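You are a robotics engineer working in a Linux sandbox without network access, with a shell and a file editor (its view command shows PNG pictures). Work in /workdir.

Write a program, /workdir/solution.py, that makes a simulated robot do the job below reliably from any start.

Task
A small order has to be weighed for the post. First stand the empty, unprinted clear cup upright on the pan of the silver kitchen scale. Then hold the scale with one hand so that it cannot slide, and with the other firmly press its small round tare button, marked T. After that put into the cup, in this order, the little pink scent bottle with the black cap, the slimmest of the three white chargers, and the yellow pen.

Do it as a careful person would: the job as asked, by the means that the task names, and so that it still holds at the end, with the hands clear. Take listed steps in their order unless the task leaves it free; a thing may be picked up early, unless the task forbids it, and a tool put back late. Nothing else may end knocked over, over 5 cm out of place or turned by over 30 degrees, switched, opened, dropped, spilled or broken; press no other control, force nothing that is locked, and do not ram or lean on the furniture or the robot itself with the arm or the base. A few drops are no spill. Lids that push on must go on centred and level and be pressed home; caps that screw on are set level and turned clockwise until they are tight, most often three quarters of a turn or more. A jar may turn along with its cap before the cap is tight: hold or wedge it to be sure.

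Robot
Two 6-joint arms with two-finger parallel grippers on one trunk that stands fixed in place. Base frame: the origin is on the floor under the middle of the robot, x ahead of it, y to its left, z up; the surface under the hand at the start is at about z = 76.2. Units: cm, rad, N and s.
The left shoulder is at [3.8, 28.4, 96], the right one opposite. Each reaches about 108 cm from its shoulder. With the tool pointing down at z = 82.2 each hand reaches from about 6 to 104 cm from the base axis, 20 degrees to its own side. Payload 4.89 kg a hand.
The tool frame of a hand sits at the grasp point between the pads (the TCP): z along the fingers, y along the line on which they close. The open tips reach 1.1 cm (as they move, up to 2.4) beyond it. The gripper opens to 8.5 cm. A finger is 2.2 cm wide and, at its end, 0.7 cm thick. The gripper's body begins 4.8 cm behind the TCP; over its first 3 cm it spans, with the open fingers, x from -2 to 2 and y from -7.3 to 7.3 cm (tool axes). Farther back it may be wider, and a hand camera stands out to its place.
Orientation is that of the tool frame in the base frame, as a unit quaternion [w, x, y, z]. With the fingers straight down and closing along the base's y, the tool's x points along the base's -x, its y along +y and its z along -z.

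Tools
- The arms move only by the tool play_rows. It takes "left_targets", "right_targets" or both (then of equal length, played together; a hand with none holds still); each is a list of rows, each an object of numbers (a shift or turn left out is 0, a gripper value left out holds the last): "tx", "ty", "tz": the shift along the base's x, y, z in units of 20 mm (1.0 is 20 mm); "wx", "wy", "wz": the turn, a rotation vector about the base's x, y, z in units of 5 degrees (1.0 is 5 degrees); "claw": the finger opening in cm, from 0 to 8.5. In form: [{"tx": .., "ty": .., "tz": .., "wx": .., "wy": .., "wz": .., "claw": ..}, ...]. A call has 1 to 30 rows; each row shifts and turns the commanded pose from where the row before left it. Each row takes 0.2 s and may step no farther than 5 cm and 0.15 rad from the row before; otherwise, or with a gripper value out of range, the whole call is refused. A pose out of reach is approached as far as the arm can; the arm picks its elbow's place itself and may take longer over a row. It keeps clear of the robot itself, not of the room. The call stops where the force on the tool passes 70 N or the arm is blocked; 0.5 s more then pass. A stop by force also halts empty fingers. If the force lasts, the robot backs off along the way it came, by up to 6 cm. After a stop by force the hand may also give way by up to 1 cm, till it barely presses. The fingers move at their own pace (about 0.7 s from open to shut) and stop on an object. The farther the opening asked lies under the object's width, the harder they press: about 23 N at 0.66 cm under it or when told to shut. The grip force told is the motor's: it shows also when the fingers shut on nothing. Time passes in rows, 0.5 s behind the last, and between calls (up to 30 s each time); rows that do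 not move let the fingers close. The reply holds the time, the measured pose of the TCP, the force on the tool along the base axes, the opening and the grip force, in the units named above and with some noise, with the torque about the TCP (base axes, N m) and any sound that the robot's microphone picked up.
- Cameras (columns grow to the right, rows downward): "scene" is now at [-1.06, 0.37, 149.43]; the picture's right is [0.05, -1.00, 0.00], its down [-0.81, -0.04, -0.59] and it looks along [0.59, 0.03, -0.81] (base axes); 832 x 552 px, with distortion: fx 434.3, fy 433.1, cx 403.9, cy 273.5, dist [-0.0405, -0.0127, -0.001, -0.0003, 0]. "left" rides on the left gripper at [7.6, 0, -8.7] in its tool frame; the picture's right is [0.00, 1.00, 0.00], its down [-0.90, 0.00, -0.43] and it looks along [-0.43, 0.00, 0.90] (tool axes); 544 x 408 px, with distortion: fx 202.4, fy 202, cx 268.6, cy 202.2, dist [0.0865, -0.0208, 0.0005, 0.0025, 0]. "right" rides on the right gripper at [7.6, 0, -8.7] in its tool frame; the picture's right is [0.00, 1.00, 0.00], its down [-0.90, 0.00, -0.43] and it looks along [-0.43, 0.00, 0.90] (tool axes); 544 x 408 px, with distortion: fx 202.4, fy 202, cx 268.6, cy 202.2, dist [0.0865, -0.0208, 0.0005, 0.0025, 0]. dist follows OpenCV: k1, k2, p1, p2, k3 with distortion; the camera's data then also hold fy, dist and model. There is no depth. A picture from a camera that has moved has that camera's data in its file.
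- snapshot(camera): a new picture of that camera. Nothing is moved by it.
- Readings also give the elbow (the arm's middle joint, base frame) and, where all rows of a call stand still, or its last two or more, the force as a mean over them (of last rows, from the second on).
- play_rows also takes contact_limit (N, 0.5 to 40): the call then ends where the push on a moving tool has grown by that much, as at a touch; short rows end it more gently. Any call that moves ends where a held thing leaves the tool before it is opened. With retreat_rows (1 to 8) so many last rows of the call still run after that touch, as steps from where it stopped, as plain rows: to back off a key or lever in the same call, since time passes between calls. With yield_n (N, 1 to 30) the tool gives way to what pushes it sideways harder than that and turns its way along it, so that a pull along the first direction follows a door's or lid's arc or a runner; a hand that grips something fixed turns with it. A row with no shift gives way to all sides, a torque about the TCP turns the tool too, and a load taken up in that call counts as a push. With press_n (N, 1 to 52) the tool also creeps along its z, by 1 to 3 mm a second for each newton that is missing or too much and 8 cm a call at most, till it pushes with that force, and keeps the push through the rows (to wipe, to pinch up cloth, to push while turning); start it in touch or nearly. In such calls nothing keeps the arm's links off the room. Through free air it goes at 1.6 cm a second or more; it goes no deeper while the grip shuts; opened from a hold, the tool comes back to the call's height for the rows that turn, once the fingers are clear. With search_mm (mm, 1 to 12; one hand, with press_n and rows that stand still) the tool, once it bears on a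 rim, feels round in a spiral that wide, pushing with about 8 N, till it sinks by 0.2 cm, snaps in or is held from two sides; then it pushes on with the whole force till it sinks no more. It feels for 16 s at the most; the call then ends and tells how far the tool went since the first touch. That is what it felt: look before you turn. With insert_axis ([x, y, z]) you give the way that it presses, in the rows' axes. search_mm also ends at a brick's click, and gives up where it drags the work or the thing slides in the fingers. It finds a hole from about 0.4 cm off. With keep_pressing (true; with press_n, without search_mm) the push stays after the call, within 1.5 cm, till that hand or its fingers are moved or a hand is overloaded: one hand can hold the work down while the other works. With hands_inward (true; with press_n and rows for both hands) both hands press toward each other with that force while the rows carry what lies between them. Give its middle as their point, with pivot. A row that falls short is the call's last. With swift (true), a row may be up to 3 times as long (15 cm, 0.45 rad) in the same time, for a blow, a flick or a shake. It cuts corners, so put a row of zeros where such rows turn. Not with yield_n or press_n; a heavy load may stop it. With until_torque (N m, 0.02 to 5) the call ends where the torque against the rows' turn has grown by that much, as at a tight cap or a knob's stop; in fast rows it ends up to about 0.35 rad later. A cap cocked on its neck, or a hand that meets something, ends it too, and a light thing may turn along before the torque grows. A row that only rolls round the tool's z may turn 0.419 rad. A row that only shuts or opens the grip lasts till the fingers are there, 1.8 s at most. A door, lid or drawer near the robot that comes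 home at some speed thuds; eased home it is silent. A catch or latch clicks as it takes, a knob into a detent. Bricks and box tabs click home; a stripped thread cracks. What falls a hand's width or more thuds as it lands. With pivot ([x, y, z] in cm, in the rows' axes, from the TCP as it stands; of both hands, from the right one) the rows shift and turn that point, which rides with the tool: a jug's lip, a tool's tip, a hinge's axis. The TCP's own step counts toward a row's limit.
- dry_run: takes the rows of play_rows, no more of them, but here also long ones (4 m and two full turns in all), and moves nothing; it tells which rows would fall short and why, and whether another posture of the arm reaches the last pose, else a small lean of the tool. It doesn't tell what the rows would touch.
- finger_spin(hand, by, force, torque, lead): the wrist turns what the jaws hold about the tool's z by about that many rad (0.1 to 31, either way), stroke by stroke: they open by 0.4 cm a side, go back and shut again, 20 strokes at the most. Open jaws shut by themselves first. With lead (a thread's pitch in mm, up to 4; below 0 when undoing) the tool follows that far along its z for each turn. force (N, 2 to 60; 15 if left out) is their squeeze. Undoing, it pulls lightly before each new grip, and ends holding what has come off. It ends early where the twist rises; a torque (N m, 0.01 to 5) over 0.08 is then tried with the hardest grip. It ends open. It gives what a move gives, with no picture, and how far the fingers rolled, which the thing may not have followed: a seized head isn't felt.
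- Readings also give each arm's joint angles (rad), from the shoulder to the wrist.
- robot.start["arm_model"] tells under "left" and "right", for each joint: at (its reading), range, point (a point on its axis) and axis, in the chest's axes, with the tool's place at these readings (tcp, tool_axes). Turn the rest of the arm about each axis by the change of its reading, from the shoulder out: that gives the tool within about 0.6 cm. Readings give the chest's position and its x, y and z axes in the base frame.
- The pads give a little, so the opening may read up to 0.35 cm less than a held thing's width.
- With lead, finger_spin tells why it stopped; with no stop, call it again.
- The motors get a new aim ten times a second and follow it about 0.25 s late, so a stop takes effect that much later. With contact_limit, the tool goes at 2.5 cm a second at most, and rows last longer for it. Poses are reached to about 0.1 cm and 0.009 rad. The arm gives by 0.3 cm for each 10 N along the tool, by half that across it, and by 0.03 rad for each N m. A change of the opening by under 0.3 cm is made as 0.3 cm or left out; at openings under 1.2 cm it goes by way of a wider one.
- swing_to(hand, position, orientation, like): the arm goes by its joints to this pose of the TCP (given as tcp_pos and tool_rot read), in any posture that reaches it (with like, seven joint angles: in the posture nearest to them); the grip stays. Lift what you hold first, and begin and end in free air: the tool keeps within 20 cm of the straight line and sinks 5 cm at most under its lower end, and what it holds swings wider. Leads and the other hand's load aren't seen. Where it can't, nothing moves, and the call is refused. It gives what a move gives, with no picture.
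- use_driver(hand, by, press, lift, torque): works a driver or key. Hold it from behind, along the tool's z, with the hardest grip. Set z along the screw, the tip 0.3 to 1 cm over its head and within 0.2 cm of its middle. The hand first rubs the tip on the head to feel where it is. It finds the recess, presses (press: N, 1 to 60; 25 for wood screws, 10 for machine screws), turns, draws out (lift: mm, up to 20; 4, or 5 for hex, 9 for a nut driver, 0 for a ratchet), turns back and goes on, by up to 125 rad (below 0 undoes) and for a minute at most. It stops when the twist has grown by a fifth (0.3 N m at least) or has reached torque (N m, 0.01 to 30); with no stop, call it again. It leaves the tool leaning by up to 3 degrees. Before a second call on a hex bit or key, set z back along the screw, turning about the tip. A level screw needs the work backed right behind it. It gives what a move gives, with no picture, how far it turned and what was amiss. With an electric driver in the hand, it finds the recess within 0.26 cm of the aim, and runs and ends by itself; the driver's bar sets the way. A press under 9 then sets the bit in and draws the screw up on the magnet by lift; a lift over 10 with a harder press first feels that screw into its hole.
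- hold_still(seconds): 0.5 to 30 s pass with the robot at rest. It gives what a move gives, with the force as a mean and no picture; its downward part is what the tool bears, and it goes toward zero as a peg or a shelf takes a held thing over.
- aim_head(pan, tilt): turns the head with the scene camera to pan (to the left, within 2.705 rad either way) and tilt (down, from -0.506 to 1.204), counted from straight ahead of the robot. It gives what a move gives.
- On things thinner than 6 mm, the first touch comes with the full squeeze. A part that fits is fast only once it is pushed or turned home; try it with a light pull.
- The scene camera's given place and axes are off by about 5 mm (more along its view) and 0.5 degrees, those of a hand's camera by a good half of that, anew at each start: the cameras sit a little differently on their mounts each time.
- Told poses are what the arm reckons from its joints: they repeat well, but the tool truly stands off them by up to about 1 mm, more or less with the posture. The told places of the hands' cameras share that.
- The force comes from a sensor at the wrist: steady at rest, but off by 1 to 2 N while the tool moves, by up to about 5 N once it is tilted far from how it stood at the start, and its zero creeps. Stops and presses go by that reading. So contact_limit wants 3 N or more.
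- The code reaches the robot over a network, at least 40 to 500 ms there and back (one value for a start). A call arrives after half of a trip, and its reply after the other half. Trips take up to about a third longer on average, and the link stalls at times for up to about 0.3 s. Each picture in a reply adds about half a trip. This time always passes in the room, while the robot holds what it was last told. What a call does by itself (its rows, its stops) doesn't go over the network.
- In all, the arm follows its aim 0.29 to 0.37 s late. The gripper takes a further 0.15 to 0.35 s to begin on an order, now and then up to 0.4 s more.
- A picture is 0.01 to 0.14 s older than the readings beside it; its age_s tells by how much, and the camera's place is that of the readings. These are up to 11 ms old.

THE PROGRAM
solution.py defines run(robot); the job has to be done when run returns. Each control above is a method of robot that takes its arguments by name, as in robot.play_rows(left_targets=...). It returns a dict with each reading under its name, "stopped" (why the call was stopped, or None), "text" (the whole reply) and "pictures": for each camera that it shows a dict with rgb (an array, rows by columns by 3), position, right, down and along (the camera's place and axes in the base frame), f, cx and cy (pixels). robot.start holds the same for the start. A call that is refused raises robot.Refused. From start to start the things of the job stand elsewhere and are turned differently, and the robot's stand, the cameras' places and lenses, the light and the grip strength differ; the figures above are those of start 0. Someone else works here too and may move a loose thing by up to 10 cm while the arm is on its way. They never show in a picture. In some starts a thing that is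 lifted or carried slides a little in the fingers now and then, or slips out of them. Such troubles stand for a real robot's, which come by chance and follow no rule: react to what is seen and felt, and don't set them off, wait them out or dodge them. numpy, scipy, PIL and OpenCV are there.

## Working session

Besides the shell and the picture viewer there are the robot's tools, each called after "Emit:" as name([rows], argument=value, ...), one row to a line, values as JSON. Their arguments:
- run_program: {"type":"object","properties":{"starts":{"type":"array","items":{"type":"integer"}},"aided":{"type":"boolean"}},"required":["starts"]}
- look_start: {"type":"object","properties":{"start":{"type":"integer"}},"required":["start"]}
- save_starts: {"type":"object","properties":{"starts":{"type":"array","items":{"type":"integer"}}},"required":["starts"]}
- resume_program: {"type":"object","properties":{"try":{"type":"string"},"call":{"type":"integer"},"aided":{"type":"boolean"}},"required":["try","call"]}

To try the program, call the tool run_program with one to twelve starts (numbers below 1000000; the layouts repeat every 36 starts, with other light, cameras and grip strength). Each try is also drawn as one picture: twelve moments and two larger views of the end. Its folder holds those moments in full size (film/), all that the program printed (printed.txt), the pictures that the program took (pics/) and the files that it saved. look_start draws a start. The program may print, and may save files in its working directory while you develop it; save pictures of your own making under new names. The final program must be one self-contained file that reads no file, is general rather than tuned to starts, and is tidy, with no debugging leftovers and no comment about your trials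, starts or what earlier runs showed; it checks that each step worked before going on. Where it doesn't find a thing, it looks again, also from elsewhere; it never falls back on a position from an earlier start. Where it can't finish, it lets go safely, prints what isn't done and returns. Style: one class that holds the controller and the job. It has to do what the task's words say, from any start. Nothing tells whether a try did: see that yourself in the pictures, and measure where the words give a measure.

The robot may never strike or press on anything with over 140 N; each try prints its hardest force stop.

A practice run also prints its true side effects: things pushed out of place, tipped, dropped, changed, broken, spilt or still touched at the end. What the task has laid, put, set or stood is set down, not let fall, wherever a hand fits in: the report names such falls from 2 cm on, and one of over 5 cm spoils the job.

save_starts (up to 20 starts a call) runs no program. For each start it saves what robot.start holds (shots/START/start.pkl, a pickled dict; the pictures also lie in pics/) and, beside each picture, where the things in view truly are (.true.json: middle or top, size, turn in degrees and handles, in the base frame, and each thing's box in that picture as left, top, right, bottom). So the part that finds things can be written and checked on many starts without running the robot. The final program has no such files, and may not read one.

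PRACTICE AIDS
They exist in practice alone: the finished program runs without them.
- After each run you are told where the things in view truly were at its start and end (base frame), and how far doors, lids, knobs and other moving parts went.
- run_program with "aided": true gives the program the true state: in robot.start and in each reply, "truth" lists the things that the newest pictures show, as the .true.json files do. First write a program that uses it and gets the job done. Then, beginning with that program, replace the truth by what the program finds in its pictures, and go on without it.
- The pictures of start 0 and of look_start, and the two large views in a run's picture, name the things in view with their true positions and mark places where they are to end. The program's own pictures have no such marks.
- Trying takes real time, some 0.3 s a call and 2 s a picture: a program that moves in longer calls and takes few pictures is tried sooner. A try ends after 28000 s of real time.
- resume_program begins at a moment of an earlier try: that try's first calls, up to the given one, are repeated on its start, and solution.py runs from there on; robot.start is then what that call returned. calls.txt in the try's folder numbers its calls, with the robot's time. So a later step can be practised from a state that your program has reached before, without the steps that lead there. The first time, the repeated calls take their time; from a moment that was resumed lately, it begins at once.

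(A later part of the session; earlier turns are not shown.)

```bash
cd /workdir && sed -n 1,420p job.py
```

```text
"""Weigh a small order: stand the clear cup on the scale, tare the scale, then fill the cup.

Lengths are in cm and places in the robot's base frame; headings and tilts are in degrees.
A pose is a position and a matrix whose columns are the axes of the thing or tool.
A ball is a row (x, y, z, radius); hands, arms and held things are modelled by balls.
"""
import itertools
from contextlib import suppress
from functools import partial
from types import SimpleNamespace as Record

import cv2
import numpy as np
from scipy import ndimage
from scipy.optimize import least_squares, minimize
from scipy.spatial import cKDTree
from scipy.spatial.distance import cdist
from scipy.spatial.transform import Rotation

UP = np.array([0.0, 0.0, 1.0])
SIDE = {"left": 1, "right": -1}
OTHER = {"left": "right", "right": "left"}
HAND_CAMERA = np.array([7.6, 0.0, -8.7])
WIDE_OPEN = 8.5
TABLE = 76.2
CRUISE = 105.0
TRUNK_EDGE = (16.5, 80.0)  # x and z of the front edge of the plate that the trunk stands on
WORK_AREA = np.array([[14.0, -80.0], [112.0, 80.0]])
TRIES = 6

CUP, SCALE = "clear cup", "scale"
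BOTTLE, CHARGER, PEN = "pink scent bottle", "slim white charger", "yellow pen"
ORDER = (BOTTLE, CHARGER, PEN)

# The cup: its height, the thickness of its floor, and its radii.
CUP_HEIGHT, CUP_FLOOR = 13.35, 0.4
CUP_RIM, CUP_MOUTH, CUP_FOOT = 5.3, 5.0, 3.1

# The scale: places on it, from the middle of its top.
SCALE_TOP = TABLE + 1.8
SCALE_HALF = (8.5, 11.0)
PAN, DISPLAY, BUTTON, CORNER = (0, 1.8, 0), (0, -8.7, 0), (5.4, -8.7, 0.3), (-6.3, -8.7, 0)

# Things as rounded prisms along their own z:
# (half width, half depth, corner radius, bottom, top, shift along y, colour, weight).
PARTS = {
    SCALE: [(*SCALE_HALF, 2.0, -0.3, 0.0, 0, "grey", 1.0)],
    BOTTLE: [(1.25, 1.25, 1.25, -3.0, 3.0, 0, "pink", 1.0), (1.2, 1.2, 1.2, 3.0, 5.2, 0, "dark", 0.5)],
    CHARGER: [(1.0, 1.3, 0.45, -2.15, 2.15, 0, "white", 1.0),
              (0.3, 0.06, 0.03, 2.3, 3.8, -0.63, "white", 0.15),
              (0.3, 0.06, 0.03, 2.3, 3.8, 0.63, "white", 0.15)],
    PEN: [(0.56, 0.56, 0.56, -2.35, 2.35, 0, "yellow", 1.0), (0.5, 0.5, 0.5, -6.0, -2.35, 0, "white", 0.35)],
}
ITEMS = {
    BOTTLE: Record(colour="pink", radius=1.25, ends=(-3.0, 5.2), insets=(1.2, 2.6, 4.0)),
    CHARGER: Record(colour="white", radius=1.3, ends=(-2.2, 3.8)),
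    PEN: Record(colour="yellow", radius=0.55, ends=(-13.15, 2.35), insets=(2.4, 4.5, 7.0)),
}
# The step in a colour map that counts as half an edge.
SOFTNESS = {"pink": 0.8, "yellow": 0.8, "white": 0.15, "dark": 0.4, "grey": 0.6}
# Scores that are believed at once, and scores that are believed if nothing better turns up.
SURE = {CUP: 0.33, SCALE: 0.62, BOTTLE: 0.55, CHARGER: 0.68, PEN: 0.66}
FAIR = {CUP: 0.26, SCALE: 0.55, BOTTLE: 0.36, CHARGER: 0.48, PEN: 0.5}
# Scores from which a single view is believed when it shows a thing in a new place.
MOVED = {CUP: 0.38, SCALE: 0.52}


class Weighing:
    """Controls both arms and their cameras, and does the job."""

    def __init__(self, robot):
        self.robot = robot
        self.state = robot.start
        self.mount = {camera: np.zeros(6) for camera in robot.start["pictures"]}
        self.gain = {}
        self.album = []
        self.scene = None
        self.clouds = []
        self.known = {}
        self.trail = {name: [] for name in SURE}
        self.dead_ends = []
        self.failed_grasps = []
        self.spots_in_cup = []
        self.untared = None
        self.reading = None
        self.load = None

    # ---------------------------------------------------------------- geometry

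    @staticmethod
    def unit(vectors):
        return vectors / np.maximum(np.linalg.norm(vectors, axis=-1, keepdims=True), 1e-9)

    @staticmethod
    def turn(axis, degrees=np.degrees(1)):
        """Rotation about a unit axis, or by a rotation vector if no angle is given."""
        return Rotation.from_rotvec(np.radians(degrees) * np.asarray(axis, float)).as_matrix()

    @staticmethod
    def level(heading):
        angle = np.radians(heading)
        return np.stack([np.cos(angle), np.sin(angle), np.zeros_like(angle)], -1)

    @staticmethod
    def bearing(vector):
        return np.degrees(np.arctan2(vector[1], vector[0]))

    @staticmethod
    def facing(heading, tilt=0):
        """Tool axes with the fingers down, tilted forward along the heading."""
        return Rotation.from_euler("ZY", [heading, -tilt], degrees=True).as_matrix() * [-1, 1, -1]

    @staticmethod
    def apart(first, second):
        return np.linalg.norm(np.asarray(first)[..., :2] - np.asarray(second)[..., :2], axis=-1)

    @staticmethod
    def placed(balls, position, axes):
        return np.c_[balls[:, :3] @ axes.T + position, balls[:, 3]]

    @staticmethod
    def grid(low, high, step, heights):
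        spans = np.arange(low[0], high[0], step), np.arange(low[1], high[1], step), heights
        return np.stack(np.meshgrid(*spans, indexing="ij"), -1).astype(np.float32)

    @staticmethod
    def disc(size):
        return cv2.getStructuringElement(cv2.MORPH_ELLIPSE, (int(size) | 1,) * 2)

    @staticmethod
    def climb(score, steps, effort):
        """The best score near zero, and the arguments that give it."""
        simplex = np.vstack([np.zeros(len(steps)), np.diag(steps)])
        options = {"initial_simplex": simplex, "maxfev": effort, "xatol": 0.008, "fatol": 0.002}
        result = minimize(lambda x: -score(x), simplex[0], method="Nelder-Mead", options=options)
        return -result.fun, result.x

    def frame(self, z_axis, y_axis):
        y_axis = self.unit(y_axis - (y_axis @ z_axis) * z_axis)
        return np.c_[np.cross(y_axis, z_axis), y_axis, z_axis]

    def on_scale(self, place):
        return self.known[SCALE].centre + self.known[SCALE].axes @ place

    def over_scale(self, points):
        return (abs((points - self.known[SCALE].centre) @ self.known[SCALE].axes)[..., :2] < SCALE_HALF).all(-1)

    # ---------------------------------------------------------------- the robot's body

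    def pose(self, hand):
        w, x, y, z = self.state[hand + "_tool_rot"]
        return np.array(self.state[hand + "_tcp_pos"], float), Rotation.from_quat([x, y, z, w]).as_matrix()

    @staticmethod
    def shoulder(hand):
        return np.array([6.0, 42.0 * SIDE[hand], 96.0])

    def arm(self, hand, position, axes):
        """The posture in which an arm holds a tool pose, and whether it can."""
        shoulder, upper, fore = self.shoulder(hand), 42.5, 39.2
        wrist = position - 24.2 * axes[:, 2]
        sweep = np.radians(self.bearing(wrist - shoulder))
        sweep += SIDE[hand] * np.arcsin(13.4 / max(13.4, self.apart(wrist, shoulder)))
        outward = self.level(np.degrees(sweep))
        link = self.unit(np.cross(axes[:, 2], np.cross(UP, outward)))
        bend = wrist - 10 * link
        twist = np.arctan2(-link @ axes[:, 1], -link @ axes[:, 0])
        out, up = (bend - shoulder) @ outward, (bend - shoulder)[2]
        span = np.hypot(out, up)
        rise = np.arctan2(up, out) + np.arccos(np.clip((upper**2 + span**2 - fore**2) / (2 * upper * span), -1, 1))
        elbow = shoulder + upper * (np.cos(rise) * outward + np.sin(rise) * UP)
        joints = [elbow, shoulder + out * outward + up * UP, bend, wrist]
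        clear_of_upper_arms = all(self.apart(point, (-8, 43 * SIDE[hand])) > 33
                                  and self.apart(point, (6, -32 * SIDE[hand])) > 20 for point in (position, wrist))
        fits = 16 < span < 80.3 and abs(twist) < 2.85 and clear_of_upper_arms
        return Record(fits=fits, sweep=sweep, twist=twist, joints=joints)

    @staticmethod
    def tip(opening):
        """How far the finger tips reach beyond the TCP."""
        return 2.4 - 0.014 * opening**2

    def hand_balls(self, opening):
        tip, half = self.tip(opening), opening / 2
        balls = [(0, 0, z, 4) for z in (-11, -14, -17, -20)] + [(5, 0, -11, 2)]
        for side in (-1, 1):
            balls += [(x, side * (half + 0.35), tip - 0.35, 0.35) for x in (-0.75, 0, 0.75)]
            balls += [(x, side * (half + 0.65), tip - back, 0.6) for x in (-0.5, 0.5) for back in (1.2, 2.2, 3.2)]
            for x in (-1, 1):
                knuckle = (0.6 * x, side * (5 + 0.15 * opening), -6.2 - 0.3 * opening, 1.15)
                balls += list(np.linspace((0.1 * x, side * (half + 1.9), tip - 5.1, 1.15), knuckle, 4))
            balls += [(0, 2.5 * side, -7, 2), (-3.6, 1.5 * side, -10, 2), (8.1, side, -9.8, 2)]
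        return np.array(balls)

    def limb_balls(self, hand, position, axes):
        """The shut hand with its wrist and forearm."""
        joints = self.arm(hand, position, axes).joints
        links = np.vstack([np.linspace(*ends, count) for *ends, count in zip(joints, joints[1:], (8, 3, 3))])
        return np.vstack([self.placed(self.hand_balls(0), position, axes), np.c_[links, np.full(len(links), 6.0)]])

    def hand_for(self, *places):
        return min(SIDE, key=lambda hand: sum(self.apart(place, self.shoulder(hand))**3 for place in places))

    # ---------------------------------------------------------------- motion

    def path(self, hand, start, goal, step):
        """Poses along a straight line. The tool leans over directly, and spins the way round that the wrist allows."""
        leans, headings, turns = [], [], []
        for position, axes in (start, goal):
            leans.append(np.arccos(min(1, -axes[2, 2])) * self.unit(np.cross(axes[:, 2], UP)))
            headings.append(self.bearing(self.turn(-leans[-1]) @ -axes[:, 0]))
            arm = self.arm(hand, position, axes)
            turns.append(np.degrees(arm.sweep + arm.twist))
        headings[1] += 360 * round((turns[1] - turns[0] - headings[1] + headings[0]) / 360)
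        angle = np.hypot(np.radians(headings[1] - headings[0]), np.linalg.norm(leans[1] - leans[0]))
        count = int(np.ceil(max(1, np.linalg.norm(goal[0] - start[0]) / step, angle / 0.12))) + 1
        stages = (np.linspace(*ends, count) for ends in ((start[0], goal[0]), leans, headings))
        return [(position, self.turn(lean) @ self.facing(heading)) for position, lean, heading in zip(*stages)]

    @staticmethod
    def rows(poses):
        rows = []
        for before, after in zip(poses, poses[1:]):
            spin = Rotation.from_matrix(after[1] @ before[1].T).as_rotvec(degrees=True)
            values = np.r_[(after[0] - before[0]) / 2, spin / 5].tolist()
            rows.append(dict(zip(("tx", "ty", "tz", "wx", "wy", "wz"), values)))
        return rows

    def can_go(self, legs, claw):
        """Whether the hands can take these legs (hand, position, axes) in turn, by the robot's own reckoning."""
        if any(hand == failed and np.linalg.norm(position - place) < 5 and np.linalg.norm(axes - turn) < 0.4
               for hand, position, axes in legs for failed, place, turn in self.dead_ends):
            return False
        now, targets = {hand: self.pose(hand) for hand in SIDE}, {hand: [] for hand, _, _ in legs}
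        for hand, *goal in legs:
            start, *poses = self.path(hand, now[hand], goal, 4.0)
            rows, now[hand] = self.rows([start] + poses[::-8][::-1]), goal
            for mover in targets:
                targets[mover] += [dict(row if mover == hand else {}, claw=float(claw)) for row in rows]
        reply = self.robot.dry_run(**{hand + "_targets": rows for hand, rows in targets.items()})
        return "fall short" not in reply["text"]

    def first_feasible(self, options):
        """The cheapest option whose legs the hands can take; the dearer ones are sampled ever more thinly."""
        options = sorted(options, key=lambda option: option.cost)
        for rank in np.unique(np.geomspace(1, len(options), 30).round().astype(int)) if options else ():
            if self.can_go(options[rank - 1].legs, options[rank - 1].claw):
                return options[rank - 1]
        raise RuntimeError("the arms cannot reach the place")

    def play(self, hand, rows, **options):
        """Play rows and tell whether they were stopped; raises if the load has left the fingers."""
        for first in range(0, len(rows), 30):
            self.state = self.robot.play_rows(**{hand + "_targets": rows[first:first + 30]}, **options)
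            if self.state["stopped"]:
                break
        load = self.load
        if load and load.hand == hand and (self.state[hand + "_opening"] < 0.3 * load.width
                                           or "held thing left" in str(self.state["stopped"])):
            self.load = None
            self.trail[load.name].insert(0, self.pose(hand)[0] * [1, 1, 0] + (TABLE + 2) * UP)
            raise RuntimeError(f"the {load.name} slipped out of the fingers")
        return bool(self.state["stopped"])

    def drive(self, hand, position, axes=None, claw=None, step=4.0, **options):
        """Go straight for a pose; gives the distance that is left."""
        start = self.pose(hand)
        rows = self.rows(self.path(hand, start, (position, start[1] if axes is None else axes), step))
        if claw is not None:
            rows[0]["claw"] = float(claw)
        self.play(hand, rows, **options)
        return np.linalg.norm(self.pose(hand)[0] - position)

    def move(self, hand, position, axes=None, claw=None, step=4.0):
        if self.drive(hand, position, axes, claw, step) > 1.5:
            self.dead_ends.append((hand, position, self.pose(hand)[1] if axes is None else axes))
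            raise RuntimeError(f"the {hand} hand did not get where it was sent")

    def feel(self, hand, position, step=0.6, force=4):
        """Creep toward a position until something is touched; gives the distance that is left."""
        return self.drive(hand, position, step=step, contact_limit=force)

    def rise(self, hand, height):
        """Go up to a height, or as near to it as the arm reaches; at full stretch it draws in a little."""
        position, axes = self.pose(hand)
        inward = self.unit((self.shoulder(hand) - position) * [1, 1, 0])
        tops = [np.r_[position[:2], height] + pull * inward for pull in range(4)]
        top = next((top for top in tops if self.arm(hand, top, axes).fits), tops[0])
        if position[2] < height - 0.5 and self.drive(hand, top, step=3.0) > 6:
            raise RuntimeError(f"the {hand} hand cannot rise")

    def travel(self, hand, position, axes, claw):
        """Go to a pose from above, over everything on the table."""
        self.rise(hand, CRUISE)
        self.move(hand, np.r_[position[:2], max(CRUISE, position[2])], axes, claw)
        if position[2] < CRUISE:
            self.move(hand, position, axes, step=3.0)

    def parking(self, hand):
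        return np.array([48.0, 52.0 * SIDE[hand], 112.0]), self.facing(0)

    def park(self, *hands):
        for hand in hands:
            if np.linalg.norm(self.pose(hand)[0] - self.parking(hand)[0]) > 1:
                self.travel(hand, *self.parking(hand), WIDE_OPEN)

    def grip(self, hand, opening):
        self.play(hand, [{"claw": float(opening)}, {}, {}])
        return self.state[hand + "_opening"]

    # ---------------------------------------------------------------- cameras

    def develop(self, camera, picture):
        """A view: the picture without distortion, the part of it that is usable, and its place."""
        lens = np.array([[picture["f"], 0, picture["cx"]], [0, picture["fy"], picture["cy"]], [0, 0, 1]])
        height, width = picture["rgb"].shape[:2]
        u, v = cv2.initUndistortRectifyMap(lens, np.array(picture["dist"]), None, lens, (width, height), cv2.CV_32FC1)
        usable = (u > 0) & (u < width - 1) & (v > 0) & (v < height - 1)
        if camera in SIDE:
            between_fingers = (v < 335) & (abs(u - picture["cx"]) < 8 * self.state[camera + "_opening"] - 3)
            usable &= (v < 226) | between_fingers
        rgb = cv2.remap(np.asarray(picture["rgb"], np.uint8), u, v, cv2.INTER_CUBIC, borderMode=cv2.BORDER_REPLICATE)
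        told = np.array(picture["position"], float), np.array([picture[key] for key in ("right", "down", "along")])
        view = Record(camera=camera, rgb=rgb, usable=usable.astype(np.float32), lens=lens, told=told, maps={})
        return self.remount(view, self.mount[camera])

    def remount(self, view, mount):
        view.eye = view.told[0] + mount[:3] @ view.told[1]
        view.axes = self.turn(mount[3:]) @ view.told[1]
        return view

    def look(self, camera):
        return self.develop(camera, self.robot.snapshot(camera=camera)["pictures"][camera])

    @staticmethod
    def project(view, points):
        image = (points - view.eye) @ (view.lens @ view.axes).T
        return (image[..., :2] / np.maximum(image[..., 2:], 1e-3)).astype(np.float32)

    def rays(self, view, pixels):
        return self.unit(np.c_[pixels, np.ones(len(pixels))] @ np.linalg.inv(view.lens).T @ view.axes)

    @staticmethod
    def sample(image, pixels):
        table = np.asarray(pixels, np.float32).reshape(len(pixels), -1, 2)
        return cv2.remap(image, table, None, cv2.INTER_LINEAR).reshape(pixels.shape[:-1])

    def calibrate(self, camera, views):
        """Find how a hand's camera really sits on its mount, from features that its views share."""
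        sift = cv2.SIFT_create(1500, contrastThreshold=0.02)
        features = []
        for view in views:
            grey = (255 * (cv2.cvtColor(view.rgb, cv2.COLOR_RGB2GRAY) / 255)**0.7).astype(np.uint8)
            keys, marks = sift.detectAndCompute(grey, cv2.erode(view.usable.astype(np.uint8), np.ones((9, 9))))
            if len(keys) > 1:
                features.append((view, np.array([key.pt for key in keys]) - 0.25, marks))
        pairs = []
        for (one, pixels, marks), (two, others, other_marks) in itertools.combinations(features, 2):
            found = [best for best, second in cv2.BFMatcher().knnMatch(marks, other_marks, k=2)
                     if best.distance < 0.75 * second.distance]
            pairs.append((one, pixels[[m.queryIdx for m in found]], two, others[[m.trainIdx for m in found]]))

        def misses(mount):
            for view in views:
                self.remount(view, mount)
            return np.concatenate([
                200 * (self.unit(np.cross(two.eye - one.eye, self.rays(one, pixels))) * self.rays(two, others)).sum(1)
                for one, pixels, two, others in pairs])

        mount, spread = self.mount[camera], np.repeat([0.3, 0.005], 3)
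        for gate in (6, 1.5):
            good = abs(misses(mount)) < gate
            mount = least_squares(lambda x: np.r_[misses(x)[good], 0.4 * x / spread], mount,
                                  loss="soft_l1", f_scale=0.4, x_scale=spread).x
        self.mount[camera] = mount
        for view in views:
            self.remount(view, mount)

    def balance(self, camera, views):
        """Take a camera's colour cast and brightness from the wooden table top."""
        pixels = np.vstack([cv2.blur(view.rgb, (3, 3))[view.usable > 0][::7] for view in views]) + 4.0
        pixels = pixels[pixels.max(1) > 50]
        tints, wood = np.log(pixels[:, ::2] / pixels[:, 1:2]), np.array([0.65, -0.35])
        for _ in range(8):
            near = np.linalg.norm(tints - wood, axis=1) < 0.2
            wood = tints[near].mean(0)
        self.gain[camera] = np.exp([0.62 - wood[0], 0, -0.32 - wood[1]]) / np.median(pixels[near, 1])

    def colour(self, view, name):
        """A map of how much each pixel has a colour."""
        if name not in view.maps:
            smooth = cv2.GaussianBlur(view.rgb.astype(np.float32), (0, 0), 0.5) + 4
            red, green, blue = channels = np.moveaxis(smooth * self.gain[view.camera].astype(np.float32), 2, 0)
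            warm, cool, creamy = np.log(red / green), np.log(blue / green), np.maximum(green - blue, 0.01)

            def near(value, middle, spread):
                return 1 / (1 + ((value - middle) / spread)**4)

            view.maps[name] = {
                "pink": lambda: near(warm, 0.37, 0.15) * near(cool, 0.16, 0.13) * np.clip(4 * green - 1.2, 0, 1),
                "yellow": lambda: (np.clip(creamy / green / 0.75, 0, 1) * near((red - green) / creamy, 0.18, 0.22)
                                   * np.clip((green - 0.7) / 1.7, 0, 1)),
                "white": lambda: np.clip(np.log(2 * channels.min(0)) / 2.1, 0, 1.2),
                "dark": lambda: np.clip(np.log(1.9 / channels.max(0)) / 1.1, 0, 1),
                "grey": lambda: (np.clip((0.45 - (red - blue) / (red + blue)) / 0.35, 0, 1)
                                 * np.clip((0.42 - warm) / 0.3, 0, 1)),
                "wood": lambda: near(warm, 0.62, 0.25) * near(cool, -0.32, 0.25),
                "light": lambda: np.log(2 * blue) / 2.1,
            }[name]()
        return view.maps[name]

    def overview(self):
        self.park(*SIDE)
        view = self.look("scene")
        self.balance("scene", [view])
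        return view

    def survey(self):
        """Look the table over with both hands' cameras, and calibrate them on the way."""
        self.album = []
```

```bash
cd /workdir && sed -n 420,880p job.py
```

```text
        self.album = []
        for hand, side in SIDE.items():
            self.park(OTHER[hand])
            views = []
            for x, y, z, heading, tilt in ((54, 28, 110, 0, 10), (62, 8, 108, 55, 12), (76, 14, 113, 35, 28),
                                           (74, 28, 112, 0, 25), (68, 42, 110, -50, 15), (66, 28, 106, -105, 0)):
                self.travel(hand, np.array([x, y * side, z], float), self.facing(heading * side, tilt), WIDE_OPEN)
                views.append(self.look(hand))
            self.calibrate(hand, views)
            self.balance(hand, views)
            self.album += views
        self.scene = self.overview()

    def look_round(self, hand, place, aside=0, height=CRUISE):
        """Three views of a place from close together, which also give the heights around it."""
        self.park(OTHER[hand])
        far = self.apart(place, self.shoulder(hand))
        # Tall things stand at the back, so far places are looked at from the middle of the table only.
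        if far > 100 or (far > 80 and aside < 0):
            return []
        heading = self.bearing(place - self.shoulder(hand)) + SIDE[hand] * aside
        for tilt, ahead in itertools.product(np.arange(np.clip(0.6 * (far - 45), 0, 30), 56, 5), (0, 4, 8, 12)):
            axes = self.facing(heading, tilt)
            sight, eye = self.unit(axes @ [-0.2, 0, 1]), axes @ HAND_CAMERA
            middle = place + sight * (height + eye[2] - place[2]) / sight[2] - eye + [ahead, 0, 0]
            inward = -SIDE[hand] * axes[:, 1]
            legs = [(hand, middle + shift, axes) for shift in (5 * inward, -inward, 2 * inward - 5 * self.level(heading))]
            if all(self.arm(*leg).fits for leg in legs) and self.can_go(legs, WIDE_OPEN):
                break
        else:
            return []
        stations = [station for _, station, _ in legs]
        if self.apart(self.pose(hand)[0], middle) > 8:
            self.travel(hand, stations[0], axes, WIDE_OPEN)
        else:
            self.rise(hand, height)
            self.move(hand, stations[0], axes, WIDE_OPEN)
        views = [self.look(hand)]
        for station in stations[1:]:
            self.move(hand, station, axes)
            views.append(self.look(hand))
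        self.clouds.append(self.stereo(views))
        return views

    def sweep(self, views):
        """Points on the surfaces that the first view shares with the other two, by a sweep of level planes."""
        def detail(view):
            light = np.log(cv2.GaussianBlur(view.rgb.astype(np.float32), (0, 0), 0.7) + 25)
            return (light - cv2.GaussianBlur(light, (0, 0), 3)) * view.usable[..., None]

        def plane(view, z):
            camera = view.lens @ view.axes
            return np.c_[camera[:, :2], camera @ (z * UP - view.eye)]

        def product(one, two):
            return cv2.blur(cv2.transform(one * two, np.ones((1, 3))), (7, 7))

        first, (base, *others) = views[0], map(detail, views)
        heights, energy = np.arange(TABLE - 1.2, min(CRUISE - 3, first.eye[2] - 7), 0.4), product(base, base)
        agreement = np.empty((len(heights), *energy.shape), np.float16)
        for index, z in enumerate(heights):
            warped = [cv2.warpPerspective(other, plane(first, z) @ np.linalg.inv(plane(view, z)), energy.shape[::-1])
                      for view, other in zip(views[1:], others)]
            one, two = (2 * product(base, other) / (energy + product(other, other) + 2e-4) for other in warped)
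            agreement[index] = 0.5 * np.minimum(one, two) + 0.25 * (one + two)
        layer, best = agreement.argmax(0), agreement.max(0)
        for index, scores in enumerate(agreement):
            scores[abs(layer - index) < 5] = -1
        good = (best > 0.7) & (best - agreement.max(0) > 0.12) & ((base**2).sum(2) > 0.4 * energy)
        good &= cv2.erode(first.usable, np.ones((7, 7))) > 0
        rays = self.rays(first, np.argwhere(good)[:, ::-1])
        return first.eye + rays * ((heights[layer[good]] - first.eye[2]) / rays[:, 2])[:, None]

    def stereo(self, views):
        """The surface points on which the sweeps from all three views agree."""
        clouds = [self.sweep(views[i:] + views[:i]) for i in range(3)]
        points = np.vstack(clouds)
        for cloud in clouds:
            points = points[cKDTree(cloud).query(points, 5, distance_upper_bound=0.6)[0][:, -1] < 0.6]
        return points

    # ---------------------------------------------------------------- matching shapes to views

    def shape(self, name, girth=1.0):
        """The corner points, colour and weight of each part of a thing."""
        rim = self.level(np.arange(11.25, 360, 22.5))
        parts = []
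        for width, depth, corner, bottom, top, shift, colour, weight in PARTS[name]:
            section = girth * (np.sign(rim) * [width - corner, depth - corner, 0] + corner * rim) + [0, shift, 0]
            parts.append((np.vstack([section + bottom * UP, section + top * UP]), colour, weight))
        return parts

    def probe(self, view, shape, centre, axes, slack):
        """All round the outline of each part of a thing: how sharply its colour ends there, how strong
        the colour is inside, whether the picture holds the place, and whether no other part hides it."""
        outlines = []
        for points, colour, _ in shape:
            points = points @ axes.T + centre
            hull = cv2.convexHull(self.project(view, points))[:, 0]
            edges = np.concatenate([hull[1:], hull[:1]]) - hull
            lengths = np.hypot(*edges.T) + 1e-6
            outlines.append((np.linalg.norm(points.mean(0) - view.eye), hull, edges, lengths,
                             edges[:, ::-1] * [1, -1] / lengths[:, None], colour))
        results = []
        for far, hull, edges, lengths, normals, colour in outlines:
            ends = np.cumsum(lengths)
            along = (np.arange(48) + 0.5) / 48 * ends[-1]
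            edge = np.searchsorted(ends, along)
            points = hull[edge] + edges[edge] * (1 - (ends[edge] - along) / lengths[edge])[:, None]
            thickness, gap = (hull * normals).sum(1) @ lengths / 2 / ends[-1], max(1.1, slack * view.lens[0, 0] / far)
            pixels = points + np.array([-min(gap, thickness), gap, -thickness])[:, None, None] * normals[edge]
            bare = np.ones(48, bool)
            for near, cover, _, _, outward, other_colour in outlines:
                if near < far and other_colour != colour:
                    bare &= (pixels[0] @ outward.T - (cover * outward).sum(1)).max(1) > 0
            inside, outside, core = self.sample(self.colour(view, colour), pixels)
            step = (1 + SOFTNESS[colour]) * (inside - outside) / (abs(inside - outside) + SOFTNESS[colour])
            results.append((step, np.minimum(core / 0.85, 1), self.sample(view.usable, pixels[1:2])[0] > 0.5, bare))
        return np.swapaxes(results, 0, 1)

    def match(self, views, shape, centre, axes, slack=0.0):
        """A smooth score, up to about 1, for how well a thing in a pose lies on what the views show."""
        step, core, usable, bare = np.stack([self.probe(view, shape, centre, axes, slack) for view in views], 1)
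        weights = np.array([[weight] for _, _, weight in shape])
        shown = weights * usable * bare
        quality = (shown * (0.7 * step + 0.3 * core)).sum() / (shown.sum() + 0.3 * 48 * weights.sum())
        return quality * (1 + 0.3 / len(views))

    def verdict(self, views, shape, centre, axes, slack=0.0):
        """A strict score from the three best views: the body has to be of one colour and bounded on all sides,
        and the lesser parts (cap, prongs, barrel) have to stand out as well."""
        scores = []
        for view in views:
            step, core, usable, bare = self.probe(view, shape, centre, axes, slack)
            step, core, count = step * usable * bare, core * usable * bare, bare.sum(1) + 1
            weakest = ndimage.uniform_filter1d(step[0] + 1 - bare[0], 7, mode="wrap").min()
            scores.append(step[0].sum() * core[0].sum() / count[0]**2 * np.interp(weakest, (0, 0.5), (0.7, 1))
                          * np.interp(abs(step[1:].sum()) / count[1:].sum(), (0.05, 0.35), (0.6, 1)))
        return np.mean(sorted(scores)[-3:])

    def fit(self, name, views, centre, axes, slacks, girth=1.0):
        """The pose near a given one in which a thing matches the views best."""
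        shape = self.shape(name, girth)
        free = np.diag([1, 1, 0, 0, 0, 0.1] if name == SCALE else [1, 1, 1, 0.5, 0.5, 0.5 * (name == CHARGER)])
        free = free[free.any(1)]

        def shifted(change):
            return centre + (change @ free)[:3], axes @ self.turn((change @ free)[3:])

        def merit(change):
            pose = shifted(change)
            tilt = np.arccos(min(1, abs(pose[1][2]).max())) if name == CHARGER else 0
            return self.match(views, shape, *pose, slack) - 0.12 * min(tilt, 0.4)

        for slack in slacks:
            best, change = self.climb(merit, np.full(len(free), 0.15 + slack), 45 * len(free))
            centre, axes = shifted(change)
        score = best if name == SCALE else self.verdict(views, shape, centre, axes, 0.2)
        return Record(score=score, merit=best, centre=centre, axes=axes, views=views)

    def rim_match(self, views, centres):
        """How much of a thin, even ring like the cup's rim is seen round each centre."""
        total = seen = 0
        for view in views:
            ring = self.project(view, centres[:, None] + CUP_RIM * self.level(np.arange(0, 360, 7.5)))
            normals = self.unit((np.roll(ring, 1, 1) - np.roll(ring, -1, 1))[..., ::-1] * [1, -1])
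            gap = np.maximum(2.2, 0.45 * view.lens[0, 0] / ((centres - view.eye) @ view.axes[2]))[:, None, None]
            bands = [self.sample(self.colour(view, "light"), ring + side * gap * normals) for side in (-1, 0, 1)]
            ridge = np.maximum(abs(bands[1] - (bands[0] + bands[2]) / 2) - 0.3 * abs(bands[0] - bands[2]), 0)
            rough = sum(abs(np.roll(band, 1, 1) - np.roll(band, -1, 1)) for band in bands)
            shown = self.sample(view.usable, ring)
            total += (ridge / (ridge + 0.02 + 0.5 * rough) * np.clip(5 * bands[1] - 1.2, 0, 1) * shown).sum(1)
            seen += shown.sum(1)
        return total / np.maximum(seen, 28 * min(len(views), 3))

    def button_match(self, views, centre, axes):
        """How clearly a dark disc is seen where a scale in this pose has its button."""
        middles = self.grid((-0.6, -0.6), (0.7, 0.7), 0.3, [0]).reshape(-1, 1, 3) + centre + axes @ BUTTON
        contrasts = []
        for view in views:
            inner, outer = (self.project(view, middles + r * self.level(np.arange(0, 360, 30))) for r in (0.65, 1.3))
            step = self.sample(self.colour(view, "light"), outer) - self.sample(self.colour(view, "light"), inner)
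            contrasts.append(np.percentile(step * self.sample(view.usable, outer), 25, axis=1).max())
        return max(contrasts)

    # ---------------------------------------------------------------- finding things

    @staticmethod
    def peaks(scores, count, radii):
        """Indices of the highest scores, no two within the radii of each other."""
        for _ in range(count):
            index = np.unravel_index(scores.argmax(), scores.shape)
            yield index
            scores[tuple(slice(max(0, i - radius), i + radius + 1) for i, radius in zip(index, radii))] = -np.inf

    def detect_cups(self, views, low, high, heights=(TABLE + CUP_HEIGHT, SCALE_TOP + CUP_HEIGHT)):
        """Upright cups, given by the middles of their rims."""
        centres = self.grid(low, high, 0.3, heights)
        chunks = np.array_split(centres.reshape(-1, 3), centres.size // 12000 + 1)
        scores = np.concatenate([self.rim_match(views, chunk) for chunk in chunks]).reshape(centres.shape[:3])
        free = np.eye(3)[:3 if len(views) > 1 else 2]
        for index in self.peaks(scores, 3, (12, 12, 1)):
            score, shift = self.climb(lambda x: self.rim_match(views, (centres[index] + x @ free)[None])[0],
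                                      np.full(len(free), 0.15), 80)
            yield Record(score=score, centre=centres[index] + shift @ free, axes=np.eye(3))

    def detect_scales(self, views, low, high):
        centres = self.grid(low - 16, high + 16, 0.5, [SCALE_TOP])[:, :, 0]
        pixels = [(view, self.project(view, centres)) for view in views]
        top = sum(self.sample(self.colour(view, "grey") * view.usable, place) for view, place in pixels)
        top /= sum(self.sample(view.usable, place) for view, place in pixels) + 0.01
        turns = [self.turn(UP, yaw) for yaw in range(0, 180, 6)]
        scores = []
        for axes in turns:
            outside = (abs(self.grid((-16, -16), (16.1, 16.1), 0.5, [0])[:, :, 0] @ axes)[..., :2] - SCALE_HALF).max(-1)
            zones = (0.5, outside < -2), (0.5, abs(outside + 1) <= 1), (-0.7, abs(outside - 1) < 1)
            scores.append(cv2.filter2D(top, -1, sum(weight * zone / zone.sum() for weight, zone in zones)))
        for yaw, *index in self.peaks(np.array(scores)[:, 32:-32, 32:-32], 3, (len(turns), 10, 10)):
            found = self.fit(SCALE, views, centres[32:, 32:][tuple(index)], turns[yaw], (0.8, 0.25, 0))
            before = self.known[SCALE].axes[:, 0] if SCALE in self.known else np.zeros(3)
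            found.axes = max((found.axes, found.axes * [-1, -1, 1]),
                             key=lambda axes: self.button_match(views, found.centre, axes) + 0.05 * axes[:, 0] @ before)
            yield found

    def blobs(self, name, view):
        """A map of the patches that have an item's colour and about its width."""
        size = ITEMS[name].radius * view.lens[0, 0] * -view.axes[2, 2] / (view.eye[2] - TABLE - 4)
        core = cv2.morphologyEx(cv2.blur(self.colour(view, ITEMS[name].colour), (3, 3)), cv2.MORPH_OPEN,
                                self.disc(1.2 * size))
        patches = cv2.morphologyEx(core, cv2.MORPH_TOPHAT, self.disc(4.5 * size))
        return cv2.GaussianBlur(patches * np.clip(core / 0.85, 0, 1)**(3 * (name == CHARGER)), (0, 0), 0.7 * size)

    def guesses(self, name, views, centre, slack):
        """Four distinct ways in which an item may lie or stand at a place; the best comes first."""
        turns = [self.frame(self.level(yaw), self.level(yaw + 90)) for yaw in range(0, 360, 20)]
        if name == CHARGER:
            turns += [axes @ self.turn(UP, 90) for axes in turns] + [self.turn(UP, yaw) for yaw in range(0, 180, 30)]
        else:
            turns += [self.turn(self.level(yaw), lean) for yaw in range(0, 360, 60) for lean in (17, 50)] + [np.eye(3)]
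        shape, chosen = self.shape(name), []
        for axes in sorted(turns, key=lambda axes: -self.match(views, shape, centre, axes, slack)):
            if all(abs(axes[2, 0] - other[2, 0]) > 0.9 or axes[:, 2] @ other[:, 2] < 0.8 for other in chosen):
                chosen.append(axes)
        return chosen[:4]

    def detect_items(self, name, views, low, high):
        centres = self.grid(low, high, 0.6, np.arange(TABLE + 0.5, TABLE + (17 if name == PEN else 9), 0.6))
        total = seen = 0
        for view in views:
            pixels = self.project(view, centres)
            shown = self.sample(view.usable, pixels)
            total, seen = total + np.sqrt(self.sample(self.blobs(name, view), pixels)) * shown, seen + shown
        rough = []
        for index in self.peaks(total / np.maximum(seen + 0.5, 3), 5 + len(views) // 3, (4, 4, 12)):
            centre = centres[index].astype(float)
            sighted = [view for view in views if self.sample(view.usable, self.project(view, centre[None])) > 0.5]
            sighted = sorted(sighted or views, key=lambda view: np.linalg.norm(view.eye - centre))[:5]
            rough.append(self.fit(name, sighted, centre, self.guesses(name, sighted, centre, 0.5)[0], (0.4, 0)))
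        for best in sorted(rough, key=lambda found: -found.score)[:3]:
            if best.score > 0.2:
                fits = [self.fit(name, best.views, best.centre, axes, (0.2, 0))
                        for axes in self.guesses(name, best.views, best.centre, 0.15)]
                best = max([best] + fits, key=lambda found: found.merit + 0.5 * found.score)
            # What a bulkier shape fits as well is one of the other chargers.
            if name == CHARGER and self.fit(name, best.views, best.centre, best.axes, (0.3, 0), 1.3).merit > best.merit:
                best.score *= 0.6
            yield best

    def detect(self, name, views, near=None, reach=14):
        """Likely poses of a thing in the views, near a place or anywhere; the best comes first."""
        low, high = WORK_AREA if near is None else (near[:2] - reach, near[:2] + reach)
        finder = {CUP: self.detect_cups, SCALE: self.detect_scales}.get(name, partial(self.detect_items, name))
        fits = sorted(finder(views, low, high), key=lambda found: -found.score)
        return [found for rank, found in enumerate(fits)
                if all(self.apart(found.centre, better.centre) > 2 for better in fits[:rank])]

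    def places(self, name):
        """Places where a thing may be, the likeliest first."""
        if name in self.known:
            yield self.known[name].centre
        if name in (CUP, SCALE):
            yield from (found.centre for found in self.detect(name, [self.overview()])[:2])
        elif self.trail[name]:
            scene, spots = self.overview(), self.grid(*WORK_AREA, 0.5, [TABLE + 2])[:, :, 0]
            gained = self.sample(self.blobs(name, scene) - self.blobs(name, self.scene), self.project(scene, spots))
            yield from (spots[index] for index in self.peaks(gained, 2, (20, 20)) if gained[index] > 0.08)
        else:
            yield from (found.centre for found in self.detect(name, self.album))
        yield from self.trail[name][:2]
        self.survey()
        yield from (found.centre for found in self.detect(name, self.album))
        yield None
        yield from self.grid((36, -48), (90, 49), 24, [TABLE + 2]).reshape(-1, 3)
        yield None

    def sight(self, name, place, aside):
        """The best fit for a thing in a close look at a place."""
        hand = self.hand_for(place, *([self.known[CUP].centre] if name in ITEMS else []))
        views = self.look_round(hand, place, aside) or self.look_round(OTHER[hand], place, aside)
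        found = self.detect(name, views, place)[0] if views else Record(score=0, centre=place)
        found.views, found.aside = views, aside
        return found

    def seek(self, name):
        """Find a thing with a hand's camera, from several sides and at further places if need be."""
        sightings = []
        for place in self.places(name):
            if place is None:
                best = max(sightings, key=lambda found: found.score)
                if best.score >= FAIR[name] and (found := self.sight(name, best.centre, best.aside)).score >= FAIR[name]:
                    self.known[name] = found
                    return found
                continue
            for aside in (0, 40, -40):
                found = self.sight(name, place, aside)
                sightings.append(found)
                if found.score >= SURE[name]:
                    self.known[name] = found
                    return found
                if found.score >= 0.7 * FAIR[name]:
                    place = found.centre
                elif len(sightings) > 3:
                    break
        raise LookupError(f"the {name} is nowhere to be seen")

    def track(self, name, view):
        """Bring the place of the cup or the scale up to date from one view; gives how far it has moved."""
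        old = self.known[name]
        if name == CUP:
            fits = list(self.detect_cups([view], old.centre - 12, old.centre + 12, [old.centre[2]]))
        else:
            fits = self.detect(name, [view], old.centre, 12) + [self.fit(name, [view], old.centre, old.axes, (0.25, 0))]

        def turned(fit):
            return np.linalg.norm(fit.axes[:, 0] - old.axes[:, 0])

        def stayed(fit):
            return self.apart(fit.centre, old.centre) < 1

        found = max(fits, key=lambda fit: fit.score + 0.08 * stayed(fit) - 0.2 * turned(fit))
        if found.score < (0.75 * FAIR[name] if stayed(found) else MOVED[name]):
            return np.inf
        self.known[name] = found
        return self.apart(found.centre, old.centre) + 10 * turned(found)

    # ---------------------------------------------------------------- the scale's display

    def ink(self, view):
        """The text on the display, seen squarely, with 20 pixels to the cm; the first index runs along the text."""
        patch = self.grid((-2.75, -1.0), (2.76, 1.16), 0.05, [0])[:, :, 0] + DISPLAY
        scale = self.fit(SCALE, [view], self.known[SCALE].centre, self.known[SCALE].axes, (0,))
        light = self.sample(self.colour(view, "light"), self.project(view, scale.centre + patch @ scale.axes.T))
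        return cv2.morphologyEx(light, cv2.MORPH_BLACKHAT, self.disc(23))

    def read_display(self, views):
        """The clearest picture of the display's text; where glare washes it out, it is looked at from the side."""
        best = max(map(self.ink, views), key=np.sum)
        for shift in (12, -12):
            if min(half.max() for half in np.array_split(best, 2)) > 0.24:
                break
            further = self.look_round(views[0].camera, self.on_scale(DISPLAY) + shift * views[0].axes[0] * [1, 1, 0])
            best = max([best, *map(self.ink, further)], key=np.sum)
        return best

    def shows_zero(self, ink):
        """Whether the text has changed and is as short as "0 g"; the cup alone takes two digits."""
        columns = np.nonzero(ink.max(1) > 0.5 * ink.max())[0]
        return np.ptp(columns) < 20 * 3.4 and self.differ(ink, self.untared)

    @staticmethod
    def differ(ink, earlier):
        """Whether two readings are unlike in any one character, when laid over each other as well as can be."""
        padded = np.pad(ink, 8, "edge")
        x, y = cv2.minMaxLoc(cv2.matchTemplate(padded, earlier, cv2.TM_CCOEFF_NORMED))[3]
        new, old = padded[y:y + ink.shape[0], x:x + ink.shape[1]] / ink.max(), earlier / earlier.max()
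        shared, of_new, of_old = (ndimage.uniform_filter1d(product.sum(1), 20) for product in (new * old, new**2, old**2))
        most = np.sqrt(abs(of_new * of_old))
        return ((most - shared) / (most + 0.2 * of_new.max())).max() > 0.11

    def inspect(self):
        """Look at the scale with the cup on it; gives the views."""
        for _ in range(3):
            display = self.on_scale(DISPLAY)
            views = self.look_round(self.hand_for(display), display)
            scales = self.detect(SCALE, views, display, 20) if views else []
            if scales and scales[0].score >= FAIR[SCALE]:
                self.known[SCALE] = scales[0]
                if self.apart(display, self.on_scale(DISPLAY)) < 4:
                    break
            else:
                views = self.seek(SCALE).views
        cup = self.detect(CUP, views, self.on_scale(PAN), 8)[0]
        if cup.score >= FAIR[CUP]:
            self.known[CUP] = cup
        else:
            self.seek(CUP)
        return views

    def cup_is_on_pan(self, tolerance):
        rim = self.known[CUP].centre
        return self.apart(rim, self.on_scale(PAN)) < tolerance and abs(rim[2] - SCALE_TOP - CUP_HEIGHT) < 0.9

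    # ---------------------------------------------------------------- room to move

    def item_balls(self, name):
        item = ITEMS[name]
        return np.linspace((0, 0, item.ends[0] + item.radius, item.radius),
                           (0, 0, item.ends[1] - item.radius, item.radius), 14)

    def height_map(self, name, cell):
        """The heights of everything but the named thing, on a grid over the work area."""
        points = np.vstack([self.clouds[-1]] + [cloud[cloud[:, 2] > TABLE + 9] for cloud in self.clouds[:-1]])
        rim = self.known[CUP].centre
        points = points[self.apart(points, rim) > CUP_RIM + (2.7 if name == CUP else 1.2)]
        if name in ITEMS:
            ends, found = ITEMS[name].ends, self.known[name]
            local = (points - found.centre) @ found.axes - np.mean(ends) * UP
            points = points[(abs(local) - [*PARTS[name][0][:2], np.ptp(ends) / 2]).max(1) > 0.7]
        cells = self.grid(*WORK_AREA, cell, [0])[:, :, 0]
        heights = np.full(cells.shape[:2], TABLE, np.float32)
        heights[self.over_scale(cells)] = SCALE_TOP
        if name != CUP:
            heights[self.apart(cells, rim) < CUP_RIM] = rim[2]
        index = np.clip(np.rint((points[:, :2] - WORK_AREA[0]) / cell), 0, np.array(heights.shape) - 1).astype(int)
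        np.maximum.at(heights, tuple(index.T), points[:, 2])
        # Of tall things the cameras see only a part, so these are taken to be wider.
        return np.maximum(heights, cv2.dilate(heights * (heights > TABLE + 19), self.disc(3 / cell)))

    def clearance(self, name, cell=0.35):
        """A function that gives the room round balls near a thing, negative where they cut into something."""
        heights = self.height_map(name, cell)
        corner = np.maximum((self.known[name].centre[:2] - 22 - WORK_AREA[0]) // cell, 0).astype(int)
        heights = heights[corner[0]:, corner[1]:][:int(44 / cell), :int(44 / cell)]
        free = np.arange(TABLE, CRUISE + 5, cell) > heights[..., None] + 0.01
        field = ndimage.distance_transform_edt(free, cell) - ndimage.distance_transform_edt(~free, cell) * 0.5
        origin = np.r_[WORK_AREA[0] + corner * cell, TABLE]

        def room(balls):
            return ndimage.map_coordinates(field, (balls[:, :3] - origin).T / cell, order=1, mode="nearest") - balls[:, 3]

        return room

    def bare_table(self):
        """For each square cm of the work area, how much it looks like bare wood."""
        cells = self.grid(*WORK_AREA, 1.0, [TABLE])[:, :, 0]
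        return self.sample(self.colour(self.scene, "wood"), self.project(self.scene, cells))

    def darkness(self, views):
        """For each square cm of the work area, how deep it lies in the part at the back where all views show
        only black at the height of a hand. Tall black things, which stereo misses, stand there."""
        cells = self.grid(*WORK_AREA, 1.0, [TABLE + 17])[:, :, 0]
        doubt = 0
        for view in views:
            pixels = self.project(view, cells)
            doubt += self.sample(view.usable, pixels) * (0.8 - self.sample(self.colour(view, "dark"), pixels))
        dark = (cv2.GaussianBlur(np.float32(doubt <= 0), (0, 0), 2) > 0.5) & (cells[..., 0] > 55)
        return np.float32(ndimage.distance_transform_edt(dark))

    def route(self, start, goal):
        """The point to go by so that a load stays over bare table as far as may be, and away from the table's edge."""
        cells = self.grid(*WORK_AREA, 1.0, [TABLE])[:, :, 0]
```

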